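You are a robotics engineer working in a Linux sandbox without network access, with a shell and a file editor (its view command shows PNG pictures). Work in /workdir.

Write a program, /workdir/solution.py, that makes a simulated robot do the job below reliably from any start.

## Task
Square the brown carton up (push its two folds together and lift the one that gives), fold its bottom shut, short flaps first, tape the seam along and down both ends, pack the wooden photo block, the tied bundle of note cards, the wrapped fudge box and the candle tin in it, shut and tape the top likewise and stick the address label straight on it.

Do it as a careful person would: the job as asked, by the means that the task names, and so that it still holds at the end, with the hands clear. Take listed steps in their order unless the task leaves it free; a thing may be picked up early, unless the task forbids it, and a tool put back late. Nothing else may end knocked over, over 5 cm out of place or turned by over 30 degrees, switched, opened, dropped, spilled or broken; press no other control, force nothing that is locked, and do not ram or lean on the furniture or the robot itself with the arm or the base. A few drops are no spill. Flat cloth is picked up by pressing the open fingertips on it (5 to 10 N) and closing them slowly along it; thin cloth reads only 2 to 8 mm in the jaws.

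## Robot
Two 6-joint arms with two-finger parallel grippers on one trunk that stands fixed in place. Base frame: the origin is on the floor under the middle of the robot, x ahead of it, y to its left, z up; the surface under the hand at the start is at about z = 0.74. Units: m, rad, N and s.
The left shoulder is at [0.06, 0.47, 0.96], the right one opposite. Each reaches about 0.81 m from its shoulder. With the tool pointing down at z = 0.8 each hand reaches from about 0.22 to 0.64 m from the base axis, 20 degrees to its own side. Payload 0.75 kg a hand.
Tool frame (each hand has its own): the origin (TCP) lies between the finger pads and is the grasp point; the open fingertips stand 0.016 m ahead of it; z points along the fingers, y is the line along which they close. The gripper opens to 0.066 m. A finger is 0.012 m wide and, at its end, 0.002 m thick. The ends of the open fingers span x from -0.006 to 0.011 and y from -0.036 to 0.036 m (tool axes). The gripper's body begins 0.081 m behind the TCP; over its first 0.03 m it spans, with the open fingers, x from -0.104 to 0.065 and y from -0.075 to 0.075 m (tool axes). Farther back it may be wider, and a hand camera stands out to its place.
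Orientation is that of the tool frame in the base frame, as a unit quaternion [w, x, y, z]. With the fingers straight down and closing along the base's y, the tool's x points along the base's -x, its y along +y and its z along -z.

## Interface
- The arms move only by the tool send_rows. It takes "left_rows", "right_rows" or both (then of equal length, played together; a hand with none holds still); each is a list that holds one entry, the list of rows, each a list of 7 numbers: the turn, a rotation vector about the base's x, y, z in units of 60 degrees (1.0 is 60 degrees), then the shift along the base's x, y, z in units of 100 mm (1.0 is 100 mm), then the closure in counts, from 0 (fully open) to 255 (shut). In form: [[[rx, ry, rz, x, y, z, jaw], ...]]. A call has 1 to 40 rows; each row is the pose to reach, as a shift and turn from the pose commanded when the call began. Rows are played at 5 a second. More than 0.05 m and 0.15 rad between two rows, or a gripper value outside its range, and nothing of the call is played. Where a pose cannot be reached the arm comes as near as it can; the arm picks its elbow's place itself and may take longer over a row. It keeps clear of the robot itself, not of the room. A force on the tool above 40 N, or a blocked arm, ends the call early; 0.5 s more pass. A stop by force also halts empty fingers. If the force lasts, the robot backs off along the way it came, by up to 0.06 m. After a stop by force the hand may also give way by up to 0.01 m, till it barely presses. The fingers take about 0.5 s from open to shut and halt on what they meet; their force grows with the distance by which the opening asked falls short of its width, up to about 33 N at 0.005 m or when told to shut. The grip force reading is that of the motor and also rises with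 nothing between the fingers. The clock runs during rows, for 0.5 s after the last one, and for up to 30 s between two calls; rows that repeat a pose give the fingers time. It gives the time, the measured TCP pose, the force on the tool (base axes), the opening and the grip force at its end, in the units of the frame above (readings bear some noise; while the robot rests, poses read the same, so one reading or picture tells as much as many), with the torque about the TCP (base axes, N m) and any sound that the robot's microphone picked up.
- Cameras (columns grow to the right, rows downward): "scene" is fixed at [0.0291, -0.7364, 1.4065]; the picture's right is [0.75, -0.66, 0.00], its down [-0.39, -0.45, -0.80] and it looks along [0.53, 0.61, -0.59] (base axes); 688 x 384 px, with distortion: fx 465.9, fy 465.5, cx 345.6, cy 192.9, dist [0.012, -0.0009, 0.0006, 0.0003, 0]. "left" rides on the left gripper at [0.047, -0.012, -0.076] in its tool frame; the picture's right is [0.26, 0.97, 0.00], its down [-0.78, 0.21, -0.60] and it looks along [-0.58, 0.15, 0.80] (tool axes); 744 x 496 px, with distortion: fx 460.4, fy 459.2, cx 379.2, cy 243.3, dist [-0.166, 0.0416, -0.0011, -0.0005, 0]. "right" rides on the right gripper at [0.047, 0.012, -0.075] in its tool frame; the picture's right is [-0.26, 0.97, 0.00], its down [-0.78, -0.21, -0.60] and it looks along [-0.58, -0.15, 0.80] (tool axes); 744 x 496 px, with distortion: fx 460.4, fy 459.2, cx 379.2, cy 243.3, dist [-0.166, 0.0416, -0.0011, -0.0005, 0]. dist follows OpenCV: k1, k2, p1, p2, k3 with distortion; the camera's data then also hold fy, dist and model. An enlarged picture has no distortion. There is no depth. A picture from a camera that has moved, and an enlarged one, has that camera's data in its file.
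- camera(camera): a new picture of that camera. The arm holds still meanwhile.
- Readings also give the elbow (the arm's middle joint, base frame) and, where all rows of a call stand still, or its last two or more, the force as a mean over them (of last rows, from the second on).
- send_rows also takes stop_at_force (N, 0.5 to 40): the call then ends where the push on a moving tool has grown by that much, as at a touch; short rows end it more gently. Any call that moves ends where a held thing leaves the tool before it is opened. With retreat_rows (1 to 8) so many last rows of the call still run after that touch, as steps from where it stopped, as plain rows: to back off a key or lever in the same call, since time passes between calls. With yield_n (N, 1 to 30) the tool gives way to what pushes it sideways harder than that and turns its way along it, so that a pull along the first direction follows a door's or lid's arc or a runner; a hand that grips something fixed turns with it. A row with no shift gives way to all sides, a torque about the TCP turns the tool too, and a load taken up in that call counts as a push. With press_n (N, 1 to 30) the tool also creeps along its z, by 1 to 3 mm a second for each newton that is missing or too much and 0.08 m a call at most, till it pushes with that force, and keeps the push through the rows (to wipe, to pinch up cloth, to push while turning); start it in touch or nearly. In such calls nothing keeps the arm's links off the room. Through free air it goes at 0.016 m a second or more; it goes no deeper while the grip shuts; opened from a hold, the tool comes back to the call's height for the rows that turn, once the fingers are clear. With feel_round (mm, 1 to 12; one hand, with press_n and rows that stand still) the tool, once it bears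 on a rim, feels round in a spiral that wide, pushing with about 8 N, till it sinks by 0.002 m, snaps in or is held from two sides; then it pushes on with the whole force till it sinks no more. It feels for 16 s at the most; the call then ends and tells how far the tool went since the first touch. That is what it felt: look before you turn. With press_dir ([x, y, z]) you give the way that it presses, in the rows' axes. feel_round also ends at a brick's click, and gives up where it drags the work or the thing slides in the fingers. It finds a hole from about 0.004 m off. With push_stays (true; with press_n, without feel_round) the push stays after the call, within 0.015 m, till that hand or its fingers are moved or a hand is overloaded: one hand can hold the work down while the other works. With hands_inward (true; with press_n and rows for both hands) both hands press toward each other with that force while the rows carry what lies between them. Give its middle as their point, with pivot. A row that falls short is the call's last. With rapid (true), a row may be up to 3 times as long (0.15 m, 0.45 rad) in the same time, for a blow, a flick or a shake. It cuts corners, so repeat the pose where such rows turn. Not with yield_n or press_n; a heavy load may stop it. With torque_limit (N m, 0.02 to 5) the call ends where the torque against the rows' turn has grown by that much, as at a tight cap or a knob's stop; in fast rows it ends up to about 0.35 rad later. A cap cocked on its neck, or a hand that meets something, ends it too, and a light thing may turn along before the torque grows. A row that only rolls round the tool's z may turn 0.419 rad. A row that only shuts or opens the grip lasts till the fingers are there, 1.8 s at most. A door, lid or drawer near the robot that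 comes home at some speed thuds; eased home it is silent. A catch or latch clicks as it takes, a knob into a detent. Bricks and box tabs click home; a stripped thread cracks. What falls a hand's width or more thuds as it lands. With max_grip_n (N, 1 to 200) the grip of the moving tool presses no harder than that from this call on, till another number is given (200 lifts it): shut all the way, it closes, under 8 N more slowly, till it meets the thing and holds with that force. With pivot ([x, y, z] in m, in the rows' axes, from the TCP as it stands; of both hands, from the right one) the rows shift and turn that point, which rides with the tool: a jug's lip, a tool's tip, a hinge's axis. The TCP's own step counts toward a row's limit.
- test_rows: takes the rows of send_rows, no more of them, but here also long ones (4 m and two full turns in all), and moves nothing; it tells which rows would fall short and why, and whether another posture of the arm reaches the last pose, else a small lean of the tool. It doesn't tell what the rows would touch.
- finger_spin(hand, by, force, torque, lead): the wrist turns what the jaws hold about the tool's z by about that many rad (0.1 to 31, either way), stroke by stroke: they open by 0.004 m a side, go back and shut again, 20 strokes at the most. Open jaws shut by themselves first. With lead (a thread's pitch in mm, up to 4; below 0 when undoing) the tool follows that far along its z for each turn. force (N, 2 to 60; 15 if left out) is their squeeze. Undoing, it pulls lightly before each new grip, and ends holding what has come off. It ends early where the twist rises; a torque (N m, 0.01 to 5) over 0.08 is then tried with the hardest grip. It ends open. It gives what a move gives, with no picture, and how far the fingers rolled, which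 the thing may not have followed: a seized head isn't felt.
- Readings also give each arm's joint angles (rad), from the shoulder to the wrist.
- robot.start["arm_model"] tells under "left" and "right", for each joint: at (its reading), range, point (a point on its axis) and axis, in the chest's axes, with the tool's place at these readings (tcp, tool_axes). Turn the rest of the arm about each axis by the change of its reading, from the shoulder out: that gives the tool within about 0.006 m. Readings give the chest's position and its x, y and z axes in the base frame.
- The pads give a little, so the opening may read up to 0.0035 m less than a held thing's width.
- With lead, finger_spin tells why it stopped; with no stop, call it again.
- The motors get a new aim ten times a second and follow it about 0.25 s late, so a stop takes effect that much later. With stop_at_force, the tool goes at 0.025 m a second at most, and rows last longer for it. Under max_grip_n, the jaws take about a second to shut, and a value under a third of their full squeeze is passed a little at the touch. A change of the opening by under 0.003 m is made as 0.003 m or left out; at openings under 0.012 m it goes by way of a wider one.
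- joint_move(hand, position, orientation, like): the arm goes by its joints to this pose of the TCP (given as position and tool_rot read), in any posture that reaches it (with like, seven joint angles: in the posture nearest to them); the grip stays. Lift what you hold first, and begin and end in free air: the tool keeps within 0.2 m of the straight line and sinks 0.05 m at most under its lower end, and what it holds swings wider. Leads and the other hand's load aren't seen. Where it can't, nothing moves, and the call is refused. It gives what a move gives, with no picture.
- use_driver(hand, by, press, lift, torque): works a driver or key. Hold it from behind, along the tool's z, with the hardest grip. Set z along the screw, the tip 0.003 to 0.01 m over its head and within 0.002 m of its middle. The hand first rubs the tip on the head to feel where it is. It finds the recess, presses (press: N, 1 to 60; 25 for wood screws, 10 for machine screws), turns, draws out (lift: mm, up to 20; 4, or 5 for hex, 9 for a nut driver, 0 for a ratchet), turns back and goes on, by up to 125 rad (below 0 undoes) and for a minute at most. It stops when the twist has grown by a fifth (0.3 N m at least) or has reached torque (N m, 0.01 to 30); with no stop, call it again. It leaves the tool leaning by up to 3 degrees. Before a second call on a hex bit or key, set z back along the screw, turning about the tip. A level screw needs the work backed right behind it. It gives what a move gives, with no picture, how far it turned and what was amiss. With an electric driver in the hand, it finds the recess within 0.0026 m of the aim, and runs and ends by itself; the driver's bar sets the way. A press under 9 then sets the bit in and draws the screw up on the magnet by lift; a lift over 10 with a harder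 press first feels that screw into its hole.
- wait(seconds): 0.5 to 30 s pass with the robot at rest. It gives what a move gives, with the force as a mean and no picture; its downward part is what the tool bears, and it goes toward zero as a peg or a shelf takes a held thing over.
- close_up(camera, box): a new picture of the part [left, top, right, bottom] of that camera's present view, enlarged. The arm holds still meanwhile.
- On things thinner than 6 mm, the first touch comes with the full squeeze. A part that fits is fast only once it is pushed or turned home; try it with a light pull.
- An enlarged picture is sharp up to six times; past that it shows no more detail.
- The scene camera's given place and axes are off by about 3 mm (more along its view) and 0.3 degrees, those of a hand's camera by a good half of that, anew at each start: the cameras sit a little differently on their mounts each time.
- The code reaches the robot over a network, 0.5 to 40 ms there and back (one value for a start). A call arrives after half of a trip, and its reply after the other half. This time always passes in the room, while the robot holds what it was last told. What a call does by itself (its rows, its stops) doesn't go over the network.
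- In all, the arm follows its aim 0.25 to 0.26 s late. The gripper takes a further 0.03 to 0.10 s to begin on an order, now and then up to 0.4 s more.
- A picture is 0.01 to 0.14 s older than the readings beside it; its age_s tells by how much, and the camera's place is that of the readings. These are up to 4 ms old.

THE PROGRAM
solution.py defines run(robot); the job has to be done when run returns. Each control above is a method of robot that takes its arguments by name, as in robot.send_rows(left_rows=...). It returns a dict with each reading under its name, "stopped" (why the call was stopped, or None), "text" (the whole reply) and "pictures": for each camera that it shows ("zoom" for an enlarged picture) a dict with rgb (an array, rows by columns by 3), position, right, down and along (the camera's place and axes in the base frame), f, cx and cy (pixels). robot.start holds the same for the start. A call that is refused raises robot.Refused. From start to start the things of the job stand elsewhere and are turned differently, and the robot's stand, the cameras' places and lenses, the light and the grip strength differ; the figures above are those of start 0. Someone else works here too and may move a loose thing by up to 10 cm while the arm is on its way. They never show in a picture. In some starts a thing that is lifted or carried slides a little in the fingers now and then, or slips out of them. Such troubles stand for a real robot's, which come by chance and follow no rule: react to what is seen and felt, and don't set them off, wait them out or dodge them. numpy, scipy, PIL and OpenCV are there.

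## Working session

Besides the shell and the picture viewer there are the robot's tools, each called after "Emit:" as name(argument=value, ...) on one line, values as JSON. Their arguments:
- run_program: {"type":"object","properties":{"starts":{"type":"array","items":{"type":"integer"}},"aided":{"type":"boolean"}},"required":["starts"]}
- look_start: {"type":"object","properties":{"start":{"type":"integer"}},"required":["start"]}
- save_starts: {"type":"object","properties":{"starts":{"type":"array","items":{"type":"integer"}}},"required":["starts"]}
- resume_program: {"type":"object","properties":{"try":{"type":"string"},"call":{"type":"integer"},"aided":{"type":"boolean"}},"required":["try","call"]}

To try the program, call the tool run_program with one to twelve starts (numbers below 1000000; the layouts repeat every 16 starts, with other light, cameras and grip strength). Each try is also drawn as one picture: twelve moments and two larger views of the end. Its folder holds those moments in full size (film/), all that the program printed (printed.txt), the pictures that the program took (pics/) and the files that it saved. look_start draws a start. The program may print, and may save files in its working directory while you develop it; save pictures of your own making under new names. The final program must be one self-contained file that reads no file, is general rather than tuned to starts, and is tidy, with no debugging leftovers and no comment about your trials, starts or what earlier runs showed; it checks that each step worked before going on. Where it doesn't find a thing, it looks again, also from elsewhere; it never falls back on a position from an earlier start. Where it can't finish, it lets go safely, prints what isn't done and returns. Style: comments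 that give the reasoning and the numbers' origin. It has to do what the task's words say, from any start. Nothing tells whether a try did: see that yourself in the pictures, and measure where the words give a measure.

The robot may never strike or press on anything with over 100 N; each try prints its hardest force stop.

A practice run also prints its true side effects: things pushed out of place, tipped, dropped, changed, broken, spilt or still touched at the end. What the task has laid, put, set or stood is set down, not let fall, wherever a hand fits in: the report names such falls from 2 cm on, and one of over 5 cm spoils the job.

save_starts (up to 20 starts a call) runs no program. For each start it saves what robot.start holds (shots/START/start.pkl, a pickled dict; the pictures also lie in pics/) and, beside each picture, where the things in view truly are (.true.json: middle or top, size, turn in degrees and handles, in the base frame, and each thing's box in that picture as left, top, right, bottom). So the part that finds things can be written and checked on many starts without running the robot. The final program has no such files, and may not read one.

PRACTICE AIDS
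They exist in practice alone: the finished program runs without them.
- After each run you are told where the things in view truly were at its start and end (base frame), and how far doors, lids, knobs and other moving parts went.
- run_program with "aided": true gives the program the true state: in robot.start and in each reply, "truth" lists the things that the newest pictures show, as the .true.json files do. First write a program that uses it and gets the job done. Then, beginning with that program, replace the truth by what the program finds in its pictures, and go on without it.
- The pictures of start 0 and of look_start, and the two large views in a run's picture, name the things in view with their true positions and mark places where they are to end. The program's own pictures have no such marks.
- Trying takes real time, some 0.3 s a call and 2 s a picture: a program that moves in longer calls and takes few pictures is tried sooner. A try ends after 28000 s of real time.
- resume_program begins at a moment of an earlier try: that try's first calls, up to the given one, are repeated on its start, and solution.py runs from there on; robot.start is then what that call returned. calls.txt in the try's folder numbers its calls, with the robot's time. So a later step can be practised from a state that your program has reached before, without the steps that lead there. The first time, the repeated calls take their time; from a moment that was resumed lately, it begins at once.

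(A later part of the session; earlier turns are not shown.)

```bash
cd /workdir && cat src/k_tape.py src/l_pack.py src/m_label.py src/w_main.py
```

```text
ROLLER = vec(0, 0, GUN_AXIS)
GUN_GRIP = at_tip(vec(-0.185, 0.031, GUN_AXIS - 0.017), aim(-Z, -Y))  # on the handle, as near the roll as there is room
GUN_LOAD = 0.6
HANDLE = 0.022

# The roller's way in the box's axes: x, height over the top, the gun's slant, and the push along x and z. The roller
# has a radius of 0.012 m. On the far wall the slant keeps the blade off the tape until it is to cut.
UP_AND_HALFWAY = [(0.14, -0.052, 25, 0, 0), (0.114, -0.052, 25, -3, 0), (0.114, 0.006, 25, -3, 0), (0.113, 0.021, 25, 0, 0),
                  (0.095, 0.021, 20, 0, 0), (0.095, 0.01, 20, 0, -3), (0.06, 0.01, 10, 0, -3), (0.03, 0.01, 3, 0, -3)]
ACROSS_AND_DOWN = [(-0.03, 0.01, -20, 0, -3), (-0.1, 0.01, -58, 0, -3), (-0.122, 0.012, -58, 0, 0), (-0.122, -0.014, -58, 0, 0),
                   (-0.114, -0.014, -58, 2.5, 0), (-0.114, -0.036, -58, 2.5, -1.5), (-0.114, -0.068, -50, 2.5, -1.5)]
CUTTING = [(-0.114, -0.068, slant, 2.5, 0) for slant in (-46, -42, -38, -34, -30)]
AWAY = [(-0.14, -0.068, -38, 0, 0), (-0.16, 0.04, -15, 0, 0), (-0.05, 0.09, 0, 0, 0)]
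READY = (0.2, -0.04, 0)


def gun_at(box, x, z, slant, *_):
    """The gun's pose with its roller over the seam's line. At no slant the handle points straight up."""
    u = -vec(math.sin(slant * DEG), 0, math.cos(slant * DEG))
    return box.T @ pose((x, 0, box.top + z), np.column_stack([u, cross(-Y, u), -Y])) @ pose(-ROLLER)


def holding_seam(box, z):
    """The left hand's open fingers press both long flaps down, at the end that is taped last."""
    return box.T @ hand_at((-0.06, 0, box.top + z), -20, 0, Y)


def holding_margin(box, x, z):
    """The left hand presses beside the tape's track, leaning out of the gun's way."""
    return box.T @ hand_at((x, 0.057, box.top + z), -15, 40, vec(-1, -0.3, 0))


def gun_sweep(bench, poses):
    return Sweep((Hand(bench.right, G @ GUN_GRIP, HANDLE, True) for G in poses),
                 (part.moved(G) for G in poses for part in bench.gun.parts))


def taping_sweep(bench, box):
    holds = [holding_seam(box, 0), holding_seam(box, 0.07), holding_margin(box, -0.04, 0), holding_margin(box, -0.13, 0.05)]
    return Sweep(Hand(bench.left, T, OPEN) for T in holds) + gun_sweep(
        bench, [gun_at(box, *stop) for stop in [READY] + UP_AND_HALFWAY[::2] + ACROSS_AND_DOWN[::2] + CUTTING[-1:] + AWAY])


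def raising(lying, ready, x, y, roll):
    """The gun's poses from lying to hanging ready; x, y is where the grip is while the gun is tipped up.

    Held level, it would twist in the fingers, so its nose stays on the table until it hangs steeply. It is first
    swung to point left, and the hand rolls a little, as that is the way which the wrist's range allows.
    """
    grip, yaw, poses = apply(lying, GUN_GRIP[:3, 3]), place_of(lying)[2], []
    for s in np.linspace(0, 1, 25):
        up = max(0, (s - 0.3) / 0.7)
        R = (rot_z(np.interp(s, (0, 0.3, 1), (yaw, 0.45 * yaw + 55 * DEG, 100 * DEG))) @ rot_y(up * 63 * DEG) @
             rot_x(-roll * DEG * max(0, 1 - 2 * up)))
        p = grip + vec(x - grip[0], y - grip[1], 0) * min(1, 2 * s) - R @ GUN_GRIP[:3, 3]
        if up:
            p[2] = TABLE - 0.008 * R[2, 0]
        poses.append(pose(p, R))
    a, b = apply(poses[-1], GUN_GRIP[:3, 3]), apply(ready, GUN_GRIP[:3, 3])
    turn = math.atan2(ready[1, 2], ready[0, 2]) % (2 * math.pi) - 100 * DEG
    for s in np.linspace(0, 1, 25)[1:]:
        R = rot_z(100 * DEG + turn * s) @ rot_y((63 + 27 * min(1, 2 * s)) * DEG)
        poses.append(pose(a + (b - a) * s + 0.04 * math.sin(math.pi * s) * Z - R @ GUN_GRIP[:3, 3], R))
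    return poses


def plan_raising(bench, box):
    arm, ready = bench.right, gun_at(box, *READY)
    solids = [solid.grown(-0.005) for solid in bench.fixtures(bench.gun)] + box.solids

    def merit(option):
        poses = raising(bench.gun.T, ready, *option)
        first = arm.chain.ik(poses[0] @ GUN_GRIP, True)
        # The forearm's roll starts near its limit, which has to be the one that it then turns away from.
        return -1 if first is None or first[3] < 0 else gun_sweep(bench, poses[:8] + poses[8::3]).merit(solids, ease=0.06)

    options = [(abs(x - 0.42) + abs(y + 0.48) + roll / 50, (x, y, roll))
               for x in (0.38, 0.42) for y in (-0.48, -0.52, -0.57) for roll in (5, 7.5, 10, 13, 16)]
    return choose(options, merit, "raising the tape gun")


def take_gun(bench):
    gun, arm, box = bench.gun, bench.right, bench.box
    bench.confirm(gun, bench.view([arm], gun, apply(gun.T, (-0.14, 0.04, 0.03)), vec(-0.15, 0, 1), 0.33))
    way = raising(gun.T, gun_at(box, *READY), *plan_raising(bench, box))
    make_room(bench, gun_sweep(bench, way[::2]))
    T = way[0] @ GUN_GRIP
    bench.travel(arm, shifted(T, 0.07 * Z), flip=True, jaw=OPEN)
    bench.settle(arm)
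    bench.go(arm, T, step=0.012)
    if arm.lag[2] < 0.006:
        bench.grip(arm, SHUT, max_grip_n=200)
    if abs(arm.width - HANDLE) > 0.005:
        bench.grip(arm, OPEN)
        bench.shift(arm, 0.08 * Z)
        raise Failed("the fingers miss the tape gun's handle")
    bench.hold(arm, gun, GUN_GRIP, 0)
    bench.gun_way = way
    move_gun(bench, range(1, len(way)))


def move_gun(bench, stations):
    """Along a part of the gun's way. The hand bears none of the weight at first, then some, then all."""
    arm = bench.right
    for share, group in itertools.groupby(stations, lambda k: (k >= 8) + (k >= 25)):
        arm.load = GUN_LOAD * share / 2
        bench.play({arm: [bench.gun_way[k] @ arm.grasp for k in group]})
        bench.check_grip(arm)


def return_gun(bench):
    """Lay the gun back where it was, by the way it came."""
    arm, way = bench.right, bench.gun_way
    bench.travel(arm, way[-1] @ arm.grasp, flip=True)
    move_gun(bench, range(len(way) - 2, -1, -1))
    bench.release(arm, OPEN)
    bench.shift(arm, 0.08 * Z, step=0.015)
    bench.park(arm)


def roll_tape(bench, stops):
    arm, box = bench.right, bench.box
    arm.push_at = apply(inv(arm.grasp), ROLLER)
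    for stop in stops:
        arm.push = box.T[:3, :3] @ vec(stop[3], 0, stop[4])
        bench.go(arm, gun_at(box, *stop) @ arm.grasp, step=0.008)


def tape_seam(bench):
    """The left hand holds the flaps shut while the right one rolls tape up one end, along the seam and down the other."""
    left, box = bench.left, bench.box
    make_room(bench, taping_sweep(bench, box))
    bench.park(left)
    bench.attempt(take_gun)
    bench.see_box(arms=[left])
    bench.travel(left, holding_seam(box, 0.07), jaw=OPEN)
    left.push = -10 * Z
    bench.go(left, holding_seam(box, 0.002), step=0.006)
    box.flaps[:] = 90 * DEG
    roll_tape(bench, UP_AND_HALFWAY)
    # The tape now keeps the flaps down. The left hand makes way, but still has to hold the box against the tape's pull.
    left.push = np.zeros(3)
    bench.go(left, holding_seam(box, 0.03), shifted(holding_seam(box, 0.05), box.T[:3, :3] @ vec(-0.07, 0.03, 0)))
    bench.swing(left, holding_margin(box, -0.13, 0.05))
    bench.go(left, holding_margin(box, -0.04, 0.03), jaw=SHUT)
    left.push = -12 * Z
    bench.go(left, holding_margin(box, -0.04, 0.002), step=0.008)
    roll_tape(bench, ACROSS_AND_DOWN)
    for stop in CUTTING:
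        roll_tape(bench, [stop])
        if "snap" in bench.heard:
            break
    roll_tape(bench, AWAY[:2])
    left.push = np.zeros(3)
    bench.shift(left, box.T[:3, :3] @ vec(0, 0.04, 0.04))
    bench.park(left)
    roll_tape(bench, AWAY[2:])
    return_gun(bench)
    bench.see_box()


FLOOR = 0.0075  # the box's floor is two layers of card
# Where each ware is set down in the box, and the end that it is then pushed to. The hand's rail fits between the
# short flaps only near the middle. The two low wares go to the ends, where the short flaps dip in when they are folded.
SLOTS = [((-0.018, 0), -1), ((0.012, 0), 1), ((0, 0.032), 0), ((0, -0.036), 0)]


def in_box(x, y, z, lean=0):
    """The hand reaching into the box, with its camera toward the robot."""
    return at_tip(vec(x, y, FLOOR + z), aim(-Z, -X) @ rot_y(lean * DEG))


def way_in(box, ware, slot, lean):
    """Down into the box nearer its middle, so that the ware can't catch on the rim, then over to the slot."""
    x, y = slot
    return [box.T @ in_box(x, y * share, ware.grip_level + z, lean) for share, z in ((0.6, 0.13), (0.6, 0.055), (1, 0.043), (1, 0))]


def packing_sweep(bench, box):
    hands = [Hand(bench.right, T, OPEN) for ware, (slot, _) in zip(bench.wares, SLOTS) for T in way_in(box, ware, slot, 0)]
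    return Sweep(hands, box.solids + [FOOT.moved(box.T)])


def push_to_end(bench, ware, x, end):
    """The shut fingers go down behind the ware and open, which pushes it on beyond where the hand could go."""
    arm, B = bench.right, bench.box.T
    behind = x - end * (ware.width / 2 + 0.008)
    bench.go(arm, B @ in_box(behind, 0, 0.042), jaw=SHUT)
    bench.settle(arm)
    bench.go(arm, B @ in_box(behind, 0, 0.0095), step=0.01)
    bench.go(arm, B @ in_box(end * 0.008, 0, 0.0095), step=0.005)
    for jaw in (0.022, 0.044, OPEN, 0.055):
        bench.grip(arm, jaw)
    bench.go(arm, B @ in_box(0, 0, 0.045))


def pack(bench, ware, slot, end):
    arm, box = bench.right, bench.box
    bench.see_box()
    leans = [(abs(lean) / 100, lean) for lean in (0, -5, 5, -10, 10)]
    lean = choose(leans, lambda lean: Sweep(Hand(arm, T, OPEN) for T in way_in(box, ware, slot, lean)).merit(
        [solid.grown(-0.003) for solid in box.solids], 0.012), f"packing the {ware.name}")
    holds = [pose(-FLOOR * Z, rot_z(turn * DEG)) @ in_box(0, 0, ware.grip_level, lean) for turn in range(0, 360, 30 if ware.round else 180)]

    def best_hold(place):
        return max(((grasp_merit(bench, arm, ware, on_table(*place) @ G), G) for G in holds), key=lambda pair: pair[0])

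    if best_hold(ware.place)[0] < 0.6:  # then it is first brought within the right hand's reach
        near = vec(bench.front + 0.07, box.place[1] + 0.22)
        places = free_places(bench, ware, np.zeros((0, 3)), lambda p: 2 * np.linalg.norm(p[:, :2] - near, axis=1))
        move_ware(bench, ware, places, lambda place: best_hold(place)[0])
    pick_up(bench, arm, ware, best_hold(ware.place)[1])
    way = way_in(box, ware, slot, lean)
    bench.travel(arm, way[0])
    bench.settle(arm)
    bench.go(arm, *way[1:3], step=0.015)
    put_down(bench, arm, way[3])
    ware.place = None
    if end:
        push_to_end(bench, ware, slot[0], end)
    bench.go(arm, way[1], way[0])


def open_up(bench):
    bench.attempt(pull_box, bench.spots["work"])
    bench.attempt(spread_long_flaps)
    bench.attempt(pull_box, bench.spots["pack"])
    bench.wanted = np.zeros((0, 3))


def pack_all(bench):
    for ware, slot in zip(bench.wares, SLOTS):
        bench.attempt(pack, ware, *slot)


PINCH = -0.04  # the label stands out over its feeder from x = -0.057 to -0.034
# The fingertips' x and height in the label's axes, and their pitch. Drawn off backward and up, the label peels free.
PEELING = [(PINCH, -0.001, 15), (-0.05, 0.009, 15), (-0.09, 0.019, 15), (-0.14, 0.049, 15), (-0.14, 0.12, 15)]
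# The free end hangs down and lands first, so the hand draws back as it sinks and the label lies down without a hump.
LAYING = [(-0.026, 0.062, 15), (-0.028, 0.042, 15), (-0.036, 0.024, 17), (PINCH, 0.011, 20)]


def pinching(F, skew, x, z, pitch, back=0.0):
    """The left hand, closing upright; `skew` turns it about the fingertips, and `back` draws it back along itself."""
    return F @ at_tip(vec(x, 0, z) - back * heading(skew), rot_z(skew) @ aim(rot_y(pitch * DEG) @ X, Z))


def dabbing(F, x, z):
    return F @ hand_at((x, 0, z), 11, 0, -Y)


def label_frames(bench, box):
    return shifted(bench.label.T, LABEL_LEVEL * Z), shifted(box.T, box.top * Z)


def label_sweeps(bench, box, skew):
    F, top = label_frames(bench, box)
    fetch = [pinching(F, skew, *stop) for stop in PEELING + [(*PEELING[0], 0.06)]]
    lay = [pinching(top, skew, *stop) for stop in LAYING + [(*LAYING[-1], 0.09)]]
    dabs = [Hand(bench.right, dabbing(top, x, z), 0.043) for x in (0.04, -0.047) for z in (0, 0.06)]
    return [Sweep(Hand(bench.left, T, 0.022, True) for T in poses) for poses in (fetch, lay)] + [Sweep(dabs, box.solids)]


def plan_label(bench):
    """Where the box is to stand, and the skew of the pinch. The level hand needs the room before the feeder."""
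    def merit(option):
        box = Box(option[0], RIM_UPRIGHT, [90] * 4)
        fetch, lay, dabs = label_sweeps(bench, box, option[1])
        held = max(Sweep(hand._replace(T=box.T @ hand.T) for hand in hands).merit(bench.fixtures()) for _, hands in end_holds(bench, box))
        return min(held, fetch.merit(bench.fixtures(bench.label) + box.solids), (lay + dabs).merit(bench.fixtures()))

    places = [(0, bench.box.place)] + [(0.15 - y / 5, vec(x, y, yaw * DEG)) for x in bench.front + vec(0.09, 0.13)
                                       for y in np.arange(-0.26, -0.05, 0.04) for yaw in (-90, -70, -50)]
    return choose([(cost + abs(skew) / 100, (place, skew * DEG)) for cost, place in places for skew in (0, 15, -15, -30, -40)],
                  merit, "the address label")


def take_label(bench, skew):
    label, arm = bench.label, bench.left
    middle = label.T[:3, 3] + LABEL_LEVEL * Z
    bench.confirm(label, *(bench.view([arm], label, middle, way, 0.24) for way in (vec(-0.3, 0.1, 1), vec(-1, 0.5, 0.8))))
    F = shifted(label.T, LABEL_LEVEL * Z)
    bench.travel(arm, pinching(F, skew, PINCH, 0.004, 15, 0.055), flip=True, jaw=0.022)
    bench.settle(arm)
    bench.go(arm, pinching(F, skew, *PEELING[0]), step=0.01)
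    bench.settle(arm)
    bench.grip(arm, SHUT, max_grip_n=200)
    bench.go(arm, *(pinching(F, skew, *stop) for stop in PEELING[1:-1]), step=0.007)
    bench.go(arm, pinching(F, skew, *PEELING[-1]))


def dab(bench, top, x):
    arm = bench.right
    bench.go(arm, dabbing(top, x, 0.015))
    arm.push = -6 * Z
    bench.go(arm, dabbing(top, x, 0.001), step=0.005)


def stick_label(bench):
    """The left hand lays the label along the seam; the right one presses it on, the far end first."""
    left, right = bench.arms
    place, skew = plan_label(bench)
    bench.attempt(slide_box, place)
    bench.park(right)
    bench.attempt(take_label, skew)
    top = label_frames(bench, bench.box)[1]
    bench.travel(left, pinching(top, skew, LAYING[0][0], 0.11, 15), flip=True)
    bench.go(left, pinching(top, skew, *LAYING[0]))
    bench.settle(left)
    bench.go(left, *(pinching(top, skew, *stop) for stop in LAYING[1:]), step=0.005)
    bench.travel(right, dabbing(top, 0.04, 0.07), jaw=0.043)
    for x in (0.04, 0.005):
        dab(bench, top, x)
        if x > 0.01:
            right.push = np.zeros(3)
            bench.go(right, dabbing(top, x, 0.015), step=0.008)
    bench.grip(left, 0.008)
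    for back, step in ((0.012, 0.004), (0.045, 0.008), (0.09, 0.02)):
        bench.go(left, pinching(top, skew, *LAYING[-1], back), step=step)
    bench.park(left)
    for x in (0.005, -0.022, -0.047, 0.047):
        dab(bench, top, x)
        right.push = np.zeros(3)
        bench.go(right, dabbing(top, x, 0.015), step=0.008)
    bench.go(right, dabbing(top, 0.047, 0.07))


def closing_sweep(bench, box):
    return (flap_sweep(bench, box, on_short_flap, (-18, 90, 155)) + flap_sweep(bench, box, on_long_flap, (-15, 90)) +
            taping_sweep(bench, box))


def work_sweep(bench, place):
    """Both hands work on the box at this place, bottom up and upright."""
    upright = Box(place, RIM_UPRIGHT, (0, 0, -60, -60))
    return (closing_sweep(bench, Box(place, RIM_BOTTOM_UP)) + closing_sweep(bench, upright) +
            flap_sweep(bench, upright, in_long_flap, (12, -105)) + flap_sweep(bench, upright, on_long_flap, (-75,)))


def plan_spots(bench):
    """Choose where the carton is to be for each step: within reach, and as far right as that and the gun allow."""
    fixtures = bench.fixtures()

    def overhang(place):
        return max(0, bench.front - apply(on_table(*place), outline(LONG, WIDE, 0))[:, 0].min())

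    def for_work(place):
        merit = work_sweep(bench, place).merit(bench.fixtures(bench.gun))
        try:
            return merit if merit <= 0 or plan_raising(bench, Box(place, RIM_BOTTOM_UP, (90, 90, 50, 50))) else 0
        except Failed:
            return 0

    def grid(xs, ys, yaws, cost):
        return [(cost(x, y, yaw) + 5 * overhang(place), place)
                for x in xs for y in ys for yaw in yaws for place in [vec(x, y, yaw * DEG)] if overhang(place) < 0.045]

    xs = np.arange(0.345, 0.44, 0.015)
    y_work = np.clip(bench.gun.place[1] + 0.45, -0.1, 0)
    spots = bench.spots = {"flat": choose_flat_spot(bench)}
    spots["work"] = choose(grid(xs, np.arange(-0.12, 0.05, 0.02), (-60, -50, -40), lambda x, y, yaw: 2 * abs(y - y_work) + abs(yaw + 50) / 100 + abs(x - 0.375)),
                           for_work, "working on the box")
    spots["turn"] = choose(grid(xs, np.arange(-0.2, 0.01, 0.02), (-90,), lambda x, y, yaw: abs(y - spots["work"][1] + 0.04) + abs(x - 0.4)),
                           lambda place: turning_sweep(bench, place).merit(fixtures), "turning the box over")
    spots["pack"] = choose(grid(xs, np.arange(-0.27, -0.05, 0.02), (-90, -70, -50), lambda x, y, yaw: 2 * (y + 0.27) + abs(yaw + 50) / 200 + abs(x - 0.39)),
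                           lambda place: packing_sweep(bench, Box(place, RIM_UPRIGHT, (0, 0, -60, -60))).merit(fixtures), "packing")
    stations = [box_in_stance(standing_up(spots["flat"])[-2]).T, on_table(*spots["work"]), on_table(*spots["turn"])]
    moves = Sweep([], [FOOT.moved(F) for a, b in zip(stations, stations[1:]) for F in line(a, b, 0.04, 0.2)] +
                  [block(-0.13, 0.13, -0.17, 0.17, 0, 0.01).moved(on_table(*spots["pack"]))])  # a hand must get at the wares
    sweeps = squaring_sweep(bench, spots["flat"]), work_sweep(bench, spots["work"]), turning_sweep(bench, spots["turn"]), moves
    bench.wanted = np.concatenate([sweep.low for sweep in sweeps])


def bring_to_work(bench):
    bench.attempt(pull_box, bench.spots["work"])
    make_room(bench, closing_sweep(bench, bench.box))


def shut_flaps(bench):
    bench.attempt(fold_short_flaps)
    bench.attempt(fold_long_flaps)


STEPS = [("finding the things", [survey, touch_table, plan_spots]),
         ("squaring the carton", [clear_table, square_up]),
         ("folding its bottom shut", [bring_to_work, shut_flaps]),
         ("taping the bottom", [tape_seam]),
         ("packing", [turn_over, open_up, pack_all]),
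         ("shutting the top", [bring_to_work, shut_flaps]),
         ("taping the top", [tape_seam]),
         ("sticking the label on", [stick_label, Bench.park])]


def run(robot):
    bench = Bench(robot)
    for k, (_, actions) in enumerate(STEPS):
        try:
            for action in actions:
                action(bench)
        except (Failed, robot.Refused) as why:
            print(f"Stopped, as {why}. Not done: {', '.join(name for name, _ in STEPS[k:])}.")
            return
```

```bash
cd /workdir && cat src/x_dev.py lib.py lg.py
```

```text
import pickle, builtins, os, time, traceback, sys
np.set_printoptions(suppress=True,precision=4,linewidth=200)
_LOG=open('out.txt','w')
def print(*a): builtins.print(*a,file=_LOG,flush=True)
RESUME=None; STOP=99; main=None; SPY=True
_D=None
class _P(pickle.Pickler):
    def persistent_id(s,o): return o.__name__ if isinstance(o,type) and globals().get(o.__name__) is o and o.__module__=='<run_path>' else None
class _U(pickle.Unpickler):
    def persistent_load(s,n): return globals()[n]
def where(n=2):
    f=sys._getframe(1); names=[]
    while f:
        c=f.f_code.co_name
        if c not in('call','play','go','both','shift','grip','swing','look','placed','attempt','where','check','accept','_accept','_baccept','recover','travel','run','picture') and not c.startswith(('<','_')) and f.f_code.co_filename==where.__code__.co_filename: names.append(c)
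        f=f.f_back
    return '<'.join(names[:n])
TRUE={'photo block':'wooden photo block','note cards':'tied bundle of note cards','fudge box':'wrapped fudge box','candle tin':'candle tin','tape gun':'red tape gun','address label':'address label'}
def true_place(d,name):
    t=d.truth.get(TRUE.get(name))
    if name=='box':
        t=d.truth.get('brown carton inside')
        return t and vec(*t['top'][:2],t['yaw']*DEG)
    if not t: return None
    T=pose(t['centre'],rot_z(t['yaw']*DEG))
    if name=='tape gun': T=T@pose((0.1455,-0.0475,0))
    if name=='address label': T=T@pose(R=rot_z(math.pi/2))
    return place_of(T)
def _err(name,p):
    t=true_place(_D,name)
    return '' if t is None else f' err {np.round((p[:2]-t[:2])*1e3,1)} {wrap(p[2]-t[2],math.pi)/DEG:.1f}'
def flapstate(d):
    return ' '.join(''.join(w[0] for w in k[13:].replace(' flap','').split())+f"={t['now']:.0f}" for k,t in sorted(d.truth.items()) if 'now' in t and 'carton' in k and abs(t['now'])>1.5 and k[13:] not in('back wall','right wall'))
_ta,_ba=Thing.accept,Box.accept
def _accept(s,fit,colour):
    ok=_ta(s,fit,colour); print(f'[{_D.n}]   {"saw" if ok else "NOT"} {s.name} {np.round(fit.p*(1,1,1/DEG),3)} sup {fit.support:.2f} col {colour:.2f}{_err(s.name,fit.p)} @{where(3)}'); return ok
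def _baccept(s,fit):
    ok=_ba(s,fit); print(f'[{_D.n}]   {"saw" if ok else "NOT"} box {np.round(fit.p[:2],3)} {np.round(fit.p[2:]/DEG)} sup {fit.support:.2f}{_err("box",fit.p)} | {flapstate(_D)} @{where(3)}'); return ok
Thing.accept,Box.accept=_accept,_baccept
class Dev(Bench):
    def __init__(s,robot):
        s.n=0; s.truth={}; s.now={}; s.log=[]; s.last=robot.start; s.mem={}; s.k=0; s.t=0; s.said=None
        Bench.__init__(s,robot); s.note(robot.start)
    def note(s,r):
        if r.get('truth'): s.now={t['name']:t for t in r['truth']}; s.truth.update(s.now)
    def call(s,name,**kw):
        s.n+=1
        try: r=Bench.call(s,name,**kw)
        except s.robot.Refused as e: print(f'[{s.n}] REFUSED {name} {e} @{where()}'); raise
        s.last=r; s.note(r)
        ex=[l for l in r['text'].split('\n') if not l.startswith(('left_','right_','chest','time','left joints','right joints','stops so far'))]
        if ex and name not in('camera','close_up'):
            key=(ex[0][:10],where())
            if key!=s.said: print(f'[{s.n}] !',[e[:260] for e in ex],'@',where())
            s.said=key
        if 'time' in r: s.t=r['time']
        s.log.append((s.n,name,where(3),{k:v for k,v in kw.items() if 'rows' not in k},[(a.pose,a.goal,a.force,a.width) for a in s.arms],r.get('truth')))
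        return r
    def recover(s,why): print(f'[{s.n}] RETRY: {why}'); Bench.recover(s,why)
    def hold(s,arm,thing,*a): print(f'[{s.n}]   {arm.side} holds {thing.name} w={arm.width}'); Bench.hold(s,arm,thing,*a)
    def placed(s,view,source):
        v=Bench.placed(s,view,source); d=dict(v.__dict__); d['arm']=source and source.side; d['truth']=s.now; d['mount']=source and source.mount
        d['hands']=[(a.q.copy(),a.width) for a in s.arms]; d['where']=where(3); d['poses']=[a.pose for a in s.arms]
        d['box']=s.box and (s.box.state,s.box.rim); d['grey']=source and s.grey.get(source.side); d['table']=TABLE
        d['rgb']=cv2.imencode('.png',v.rgb)[1]; os.makedirs('views',exist_ok=True); pickle.dump(d,open(f'views/{s.n:04d}.pkl','wb')); return v
    def show(s,a,tag='',F=np.eye(4)):
        e=rotvec(a.pose[:3,:3]@a.goal[:3,:3].T)/DEG
        print(f"[{s.n}] {tag} {a.side[0]} tip={np.round(apply(inv(F),a.tip),4)} lag={np.round(a.lag@F[:3,:3]*1000,1)} rot={np.round(e,1)} F={np.round(a.force@F[:3,:3],1)} w={a.width}")
    def mark(s,name):
        st={k:v for k,v in s.__dict__.items() if k not in('robot','log','last')}
        os.makedirs('marks',exist_ok=True); f=open(f'marks/{name}.pkl','wb'); _P(f).dump(st); f.close(); print('== mark',name,'call',s.n,'t',round(s.t))
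    def spy(s,tag=''):
        v=s.look(None); t=true_place(s,'box'); print(f'[{s.n}] spy',tag,t is not None and np.round(t*(1,1,1/DEG),3),flapstate(s)); return v
def upgrade(d):
    for old,new in zip(d.wares+[d.flat,d.gun,d.label],wares()+[flat_carton(),tape_gun(),address_label()]):
        place=old.place; old.__dict__.update(new.__dict__); old.place=place
def steps(d,stop=99):
    acts=[a for _,acts in STEPS for a in acts]
    while d.k<min(stop,len(acts)):
        t0=time.process_time(); a=acts[d.k]; a(d); d.k+=1
        if a is plan_spots: print('   ',{k:np.round(np.multiply(v,(1,1,1/DEG,1/DEG)[:len(v)]),3).tolist() for k,v in d.spots.items()},d.front,d.edge)
        if SPY and d.k>3: d.spy()
        print(f'   {a.__name__} done, cpu {time.process_time()-t0:.0f}'); d.mark(d.k)
def run(robot):
    global _D
    if RESUME:
        d=Dev.__new__(Dev); d.__dict__.update(_U(open(f'/workdir/runs/{RESUME[0]}/marks/{RESUME[1]}.pkl','rb')).load()); d.robot=robot; d.log=[]; d.last=robot.start
        upgrade(d)
    else: d=Dev(robot)
    _D=d
    try:
        if main: main(d,d.left,d.right)
        else: steps(d,STOP)
        print('END')
    except Exception as e: print(f'[{d.n}] FAILED',repr(e),[f'{f.name}:{f.lineno}' for f in traceback.extract_tb(e.__traceback__)][2:])
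    finally: pickle.dump(d.log,open('log.pkl','wb'))
import json,pickle,glob,os,sys,time
from PIL import Image
for _f in sorted(glob.glob('/workdir/src/[a-w]_*.py')): exec(compile(open(_f).read(),_f,'exec'))
np.set_printoptions(suppress=True,precision=4,linewidth=200)
def load(path):
    j=json.load(open(path.replace('.png','.json'))); j['rgb']=np.array(Image.open(path).convert('RGB')); return View(j)
def save(a,f='/workdir/v/m.png'): Image.fromarray(a).save(f)
class FakeRobot:
    def __init__(s,start): s.start=start
def fake_rig(n=0): return Rig(FakeRobot(pickle.load(open(f'/workdir/shots/{n}/start.pkl','rb'))))
def tile(ims,cols,w=None,f='/workdir/v/m.png'):
    if w: ims=[cv2.resize(i,(w,int(i.shape[0]*w/i.shape[1])),interpolation=cv2.INTER_AREA) for i in ims]
    H=max(i.shape[0] for i in ims);W=max(i.shape[1] for i in ims); M=np.zeros((H*((len(ims)+cols-1)//cols),W*cols,3),np.uint8)
    for k,i in enumerate(ims): M[(k//cols)*H:(k//cols)*H+i.shape[0],(k%cols)*W:(k%cols)*W+i.shape[1]]=i if i.ndim==3 else i[...,None]
    save(M,f)
def views(run,rig=None):
    out=[]
    for f in sorted(glob.glob(f'/workdir/runs/{run}/views/*.pkl')):
        v=View.__new__(View); v.__dict__.update(pickle.load(open(f,'rb'))); v.rgb=cv2.imdecode(v.rgb,1); v.n=int(os.path.basename(f)[:4]); v.side=v.arm
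        if v.arm:
            a=type('A',(),{})(); a.mount=v.mount; a.side=v.arm; v.arm=a
        out.append(v)
    return out
def last(): return sorted(os.listdir('/workdir/runs'))[-1]
def ortho(v,F,u0,u1,v0,v1,res=0.0005,grid=0.01):
    us=np.arange(u0,u1,res); vs=np.arange(v1,v0,-res)
    P=apply(F,np.stack(np.broadcast_arrays(us[None,:],vs[:,None],0.0),-1)); uv=v.project(P).astype(np.float32)
    im=cv2.remap(v.rgb,uv[...,0],uv[...,1],cv2.INTER_CUBIC)
    if grid:
        for a in np.arange(math.ceil(u0/grid),u1/grid):
            for b in np.arange(math.ceil(v0/grid),v1/grid):
                big=a%5==0 and b%5==0; c=(int(round((a*grid-u0)/res)),int(round((v1-b*grid)/res))); cv2.circle(im,c,2 if big else 1,(0,255,0) if big else (0,255,255),-1)
                if big: cv2.putText(im,f'{a*grid*1000:.0f},{b*grid*1000:.0f}',(c[0]+2,c[1]-3),0,0.33,(0,255,0))
    return im
def overlay(v,parts,col=(0,255,0),im=None):
    im=v.rgb.copy() if im is None else im; eye=v.T[:3,3]
    for k,p in enumerate(parts):
        e=apply(p.T,p.edges(eye,0.006))
        if not len(e): continue
        keep=np.ones(len(e),bool)
        for j,q in enumerate(parts):
            if j!=k: keep&=~q.grown(-0.0005).hides(eye,e.mean(1))
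        for a,b in v.project(e[keep]):
            if max(abs(a).max(),abs(b).max())<5000: cv2.line(im,tuple((a*16).astype(int)),tuple(((a+b)*8).astype(int)),col,1,cv2.LINE_AA,4)
    return im
# print the log of a run: lg.py run from to [l|r] [x y yaw]
from lib import *
run=sys.argv[1] if sys.argv[1]!='-' else last(); a,b=int(sys.argv[2]),int(sys.argv[3]); sides=sys.argv[4] if len(sys.argv)>4 else 'lr'
B=np.eye(4) if len(sys.argv)<8 else on_table(float(sys.argv[5]),float(sys.argv[6]),float(sys.argv[7])*DEG)
for n,name,w,kw,arms,tr in pickle.load(open(f'runs/{run}/log.pkl','rb')):
    if a<=n<=b:
        print(n,name[:4],w.split('<')[0],*[f"| {s} {np.round(apply(inv(B),tip_of(P))*1e3).astype(int)} lag {np.round((P-G)[:3,3]@B[:3,:3]*1e3).astype(int)} r{gap(P,G)[1]/DEG:.1f} F{np.round(F@B[:3,:3]).astype(int)} w{wd*1e3:.0f}" for s,(P,G,F,wd) in zip('lr',arms) if s in sides])
```

```bash
cd /workdir && ls runs | tail -8; ls runs/065_start9 runs/065_start9/film; sed -n '/mark 7/,$p' runs/065_start9/out.txt | cut -c1-260; cat gunlib.py | head -80
```

```text
063_start29
063_start30
063_start31
064_start11
065_start0
065_start11
065_start8
065_start9
runs/065_start9:
calls.txt
film
film.png
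log.pkl
marks
out.txt
pics
printed.txt
solution.py
views

runs/065_start9/film:
00_0s.png
01_48s.png
02_72s.png
03_124s.png
04_176s.png
05_228s.png
06_313s.png
07_390s.png
08_519s.png
09_692s.png
10_769s.png
11_885s.png
== mark 7 call 244 t 580
[248]   saw tape gun [ 0.6   -0.442 16.486] sup 0.93 col 2.58 err [ 7.6 -2.7] -0.5 @confirm<take_gun<tape_seam
[255]   right holds tape gun w=0.0228
[263]   saw box [ 0.361 -0.02 ] [-48.  88.  86.  90.  53.  53.] sup 0.93 err [8.  0.7] 0.9 | bb=52 fb=52 ft=2 lb=88 lw=88 rb=89 @find<see_box<tape_seam
[268] ! ['heard: rip'] @ roll_tape<tape_seam
[296] ! ['heard: snap'] @ return_gun<tape_seam
[309]   saw box [ 0.365 -0.025] [-48.  88.  90.  90.  87.  88.] sup 0.67 err [ 9.2 -0.1] 0.4 | bb=90 fb=90 lb=90 lw=88 rb=90 @find<see_box<tape_seam
[310] spy  [  0.356  -0.025 -48.   ] bb=90 fb=90 lb=90 lw=88 rb=90
   tape_seam done, cpu 7
== mark 8 call 310 t 767
[324]   saw box [ 0.344 -0.019] [-88.  88.  89.  90.  83.  85.] sup 0.70 err [ 6.  -0.4] -0.1 | bb=90 fb=90 lb=90 lw=88 rb=90 @find<see_box<slide_box
[324] RETRY: the box doesn't follow the hands
[338]   saw box [ 0.342 -0.021] [-87.  88.  89.  90.  83.  85.] sup 0.70 err [ 5.9 -1.3] 0.7 | bb=90 fb=90 lb=90 lw=88 rb=90 @find<see_box<slide_box
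[338] RETRY: the box doesn't follow the hands
[352]   saw box [ 0.341 -0.022] [-88.  88.  88.  89.  80.  85.] sup 0.69 err [ 5.8 -0.5] 0.4 | bb=90 fb=90 lb=90 lw=88 rb=90 @find<see_box<slide_box
[352] FAILED Failed("the box doesn't follow the hands") ['turn_over:1943', 'attempt:1401', 'slide_box:1919']
def gun_frame(d):
    g=d.truth['red tape gun']; return pose(g['centre'],rot_z(g['yaw']*DEG))@pose((0.1455,-0.0475,0))
def gun_grip(tilt,u=-0.191,depth=0.021):
    # tool pose in the gun frame; the tips reach `depth` below the handle's middle
    z=vec(math.sin(tilt),0,-math.cos(tilt)); return at_tip(vec(u,0.031,0)+z*depth/math.cos(tilt),aim(z,Y))
def gun_at(p,s,alpha):
    # roller centre p, travel along s (horizontal), contact angle alpha against a level surface
    u=-Z*math.cos(alpha)+s*math.sin(alpha); w=np.cross(s,-Z); return pose(p,np.column_stack([u,np.cross(w,u),w]))
def szoom(d,p,half=60):
    u=(d.mem.get('sv') or d.mem.setdefault('sv',d.look(None))).project(p); u=np.clip(u,(half,half*.56),(688-half,384-half*.56)); return d.zoom(None,[u[0]-half,u[1]-half*.56,u[0]+half,u[1]+half*.56])
def gstate(d,H=None):
    g=d.now.get('red tape gun')
    if not g: return print('   gun unseen')
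    out=''
    if H is not None:
        G=d.right.pose@inv(H); out=f"centre err(uvw) {np.round((apply(inv(G),g['centre'])-(-0.1455,0.0475,0))*1e3,1)} handle err {np.round((apply(inv(G),g['handles'][0])-(-0.2388,0.031,0))*1e3,1)}"
    print('   gun',g['centre'],g['yaw'],g['tilt'],out,[k for k in d.now if 'tape' in k])
def stand_up(G,H,top,yaw1,to):
    P=[]; yaw0=math.atan2(G[1,0],G[0,0]); grip=(G@H)[:3,3]
    for th in np.arange(3,top+1,3)*DEG:
        Rm=rot_z(yaw0+(yaw1-yaw0)*min(1,th/(50*DEG)))@rot_y(th); F=pose((0,0,0),Rm); p=grip+(to-grip)*th/(top*DEG)-(F@H)[:3,3]; p[2]=TABLE-apply(F,(0.008,0,-0.029))[2]
        P.append(pose(p,Rm)@H)
    return P
def peek(d,a,eye,tgt,zmin=0.84):
    rng=np.random.default_rng(0); best=None
    for k in range(1500):
        e=eye+rng.normal(0,1,3)*0.1*k/1500; r=rng.uniform(-2,2); T=eye_pose(a,e,tgt,r); q=a.chain.ik(T)
        if a.chain.margin(q)<0.15 or abs(q[3])>2.3: continue
        Hp=apply(T,[(0,0,0.02),(-0.11,0,-0.12),(0.06,0,-0.09),(0,.08,-.09),(0,-.08,-.09)])
        if Hp[:,2].min()<zmin or Hp[:,0].max()>0.62: continue
        c=np.linalg.norm(e-eye)+0.02*abs(r)
        if best is None or c<best[0]: best=(c,T)
    d.swing(a,best[1])
def carton_frame(d):
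    c0,ex,ey=cframe(d); return pose(c0,np.column_stack([ex,ey,Z]))
def walls(d):
    F=carton_frame(d); print('    ',{k[13:]:np.round(apply(inv(F),t['pivot'])*1e3,1).tolist() for k,t in d.now.items() if 'wall' in k})
def rel(d,F,*arms):
    print('    ',*[f"{a.side[0]} tip {np.round(apply(inv(F),a.tip)*1e3,1)} lag {np.round(a.lag@F[:3,:3]*1e3,1)} F {np.round(a.force@F[:3,:3],1)} w {a.width}" for a in arms])
def box_frame(d,up='bottom'):
    # from the truth: origin under the box's middle, x along the seam (to the right wall), y to the back
    c=d.truth['brown carton']; f=np.array(c['centre']); ex=heading(c['yaw']*DEG); ey=np.cross(Z,ex)
    th=d.truth['brown carton left wall']['now']*DEG; s=1 if up=='bottom' else -1
    m=f+0.0717*(s*ey*math.sin(th)+ex*math.cos(th)); m[2]=TABLE
    return pose(m,np.column_stack([ex,ey,Z]))
def lean(B,ax,ay,yv):
    # fingers down, the hand leaning toward +x / +y of the frame by these angles (deg); closing along yv
    return aim(B[:3,:3]@-vec(math.tan(ax*DEG),math.tan(ay*DEG),1),B[:3,:3]@vec(*yv))
def grip_b(u=-0.185,depth=0.017,tilt=0):
    return gun_grip(tilt,u,depth)@pose(R=rot_z(math.pi))
def rise(G,H,turn,to,top=63):
    # handle up, the nose on the table; the gun turns by `turn` meanwhile and the grip goes to `to`
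    P=[]; yaw0=math.atan2(G[1,0],G[0,0]); grip=(G@H)[:3,3]
    for s in np.linspace(0,1,22)[1:]:
        F=pose((0,0,0),rot_z(yaw0+turn*s)@rot_y(s*top*DEG)); p=grip+(to-grip)*s-(F@H)[:3,3]; p[2]=TABLE-apply(F,(0.008,0,-0.029))[2]
        P.append(pose(p,F[:3,:3])@H)
    return P
def gun_path(arm,G,H,to,end,delta):
    yaw0=math.atan2(G[1,0],G[0,0]); grip=(G@H)[:3,3]; P=[]; T1=100*DEG
    for s in np.linspace(0,1,25):
        th=max(0,(s-0.3)/0.7); F=pose((0,0,0),rot_z(yaw0+(T1-yaw0)*np.interp(s,(0,0.3,1),(0,0.55,1)))@rot_y(th*63*DEG)@rot(X,-delta*max(0,1-th*2))); p=grip+(to-grip)*min(1,s/0.5)-(F@H)[:3,3]
        p[2]=TABLE-0.063*0-apply(F,(0.008,0,-0.029))[2] if th>0 else grip[2]-(F@H)[2,3]
        if 0<th<0.3: p[2]=(th*p[2]+(0.3-th)*(grip[2]-(F@H)[2,3]))/0.3 if False else p[2]
        P.append(pose(p,F[:3,:3])@H)
    y2=math.atan2(end[1,2],end[0,2])%(2*math.pi); p1=P[-1][:3,3]; p2=(end@H)[:3,3]; A=[]
    for s in np.linspace(0,1,25)[1:]:
        A.append(pose(p1+(p2-p1)*s+Z*0.04*math.sin(s*math.pi),rot_z(T1+(y2-T1)*s)@rot_y((63+27*min(1,2*s))*DEG)@H[:3,:3]))
    return P,A
def ubox(d):
    t=d.truth['brown carton inside']; a=t['yaw']*DEG
    if math.cos(a+50*DEG)<0: a+=math.pi
    return pose((*t['top'][:2],TABLE),rot_z(a))
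def best(arm,T,flip=False):
    o=[T,T@pose(R=rot_z(math.pi))]; return max(o,key=lambda T:arm.chain.margin(arm.chain.ik(T,flip)))
```

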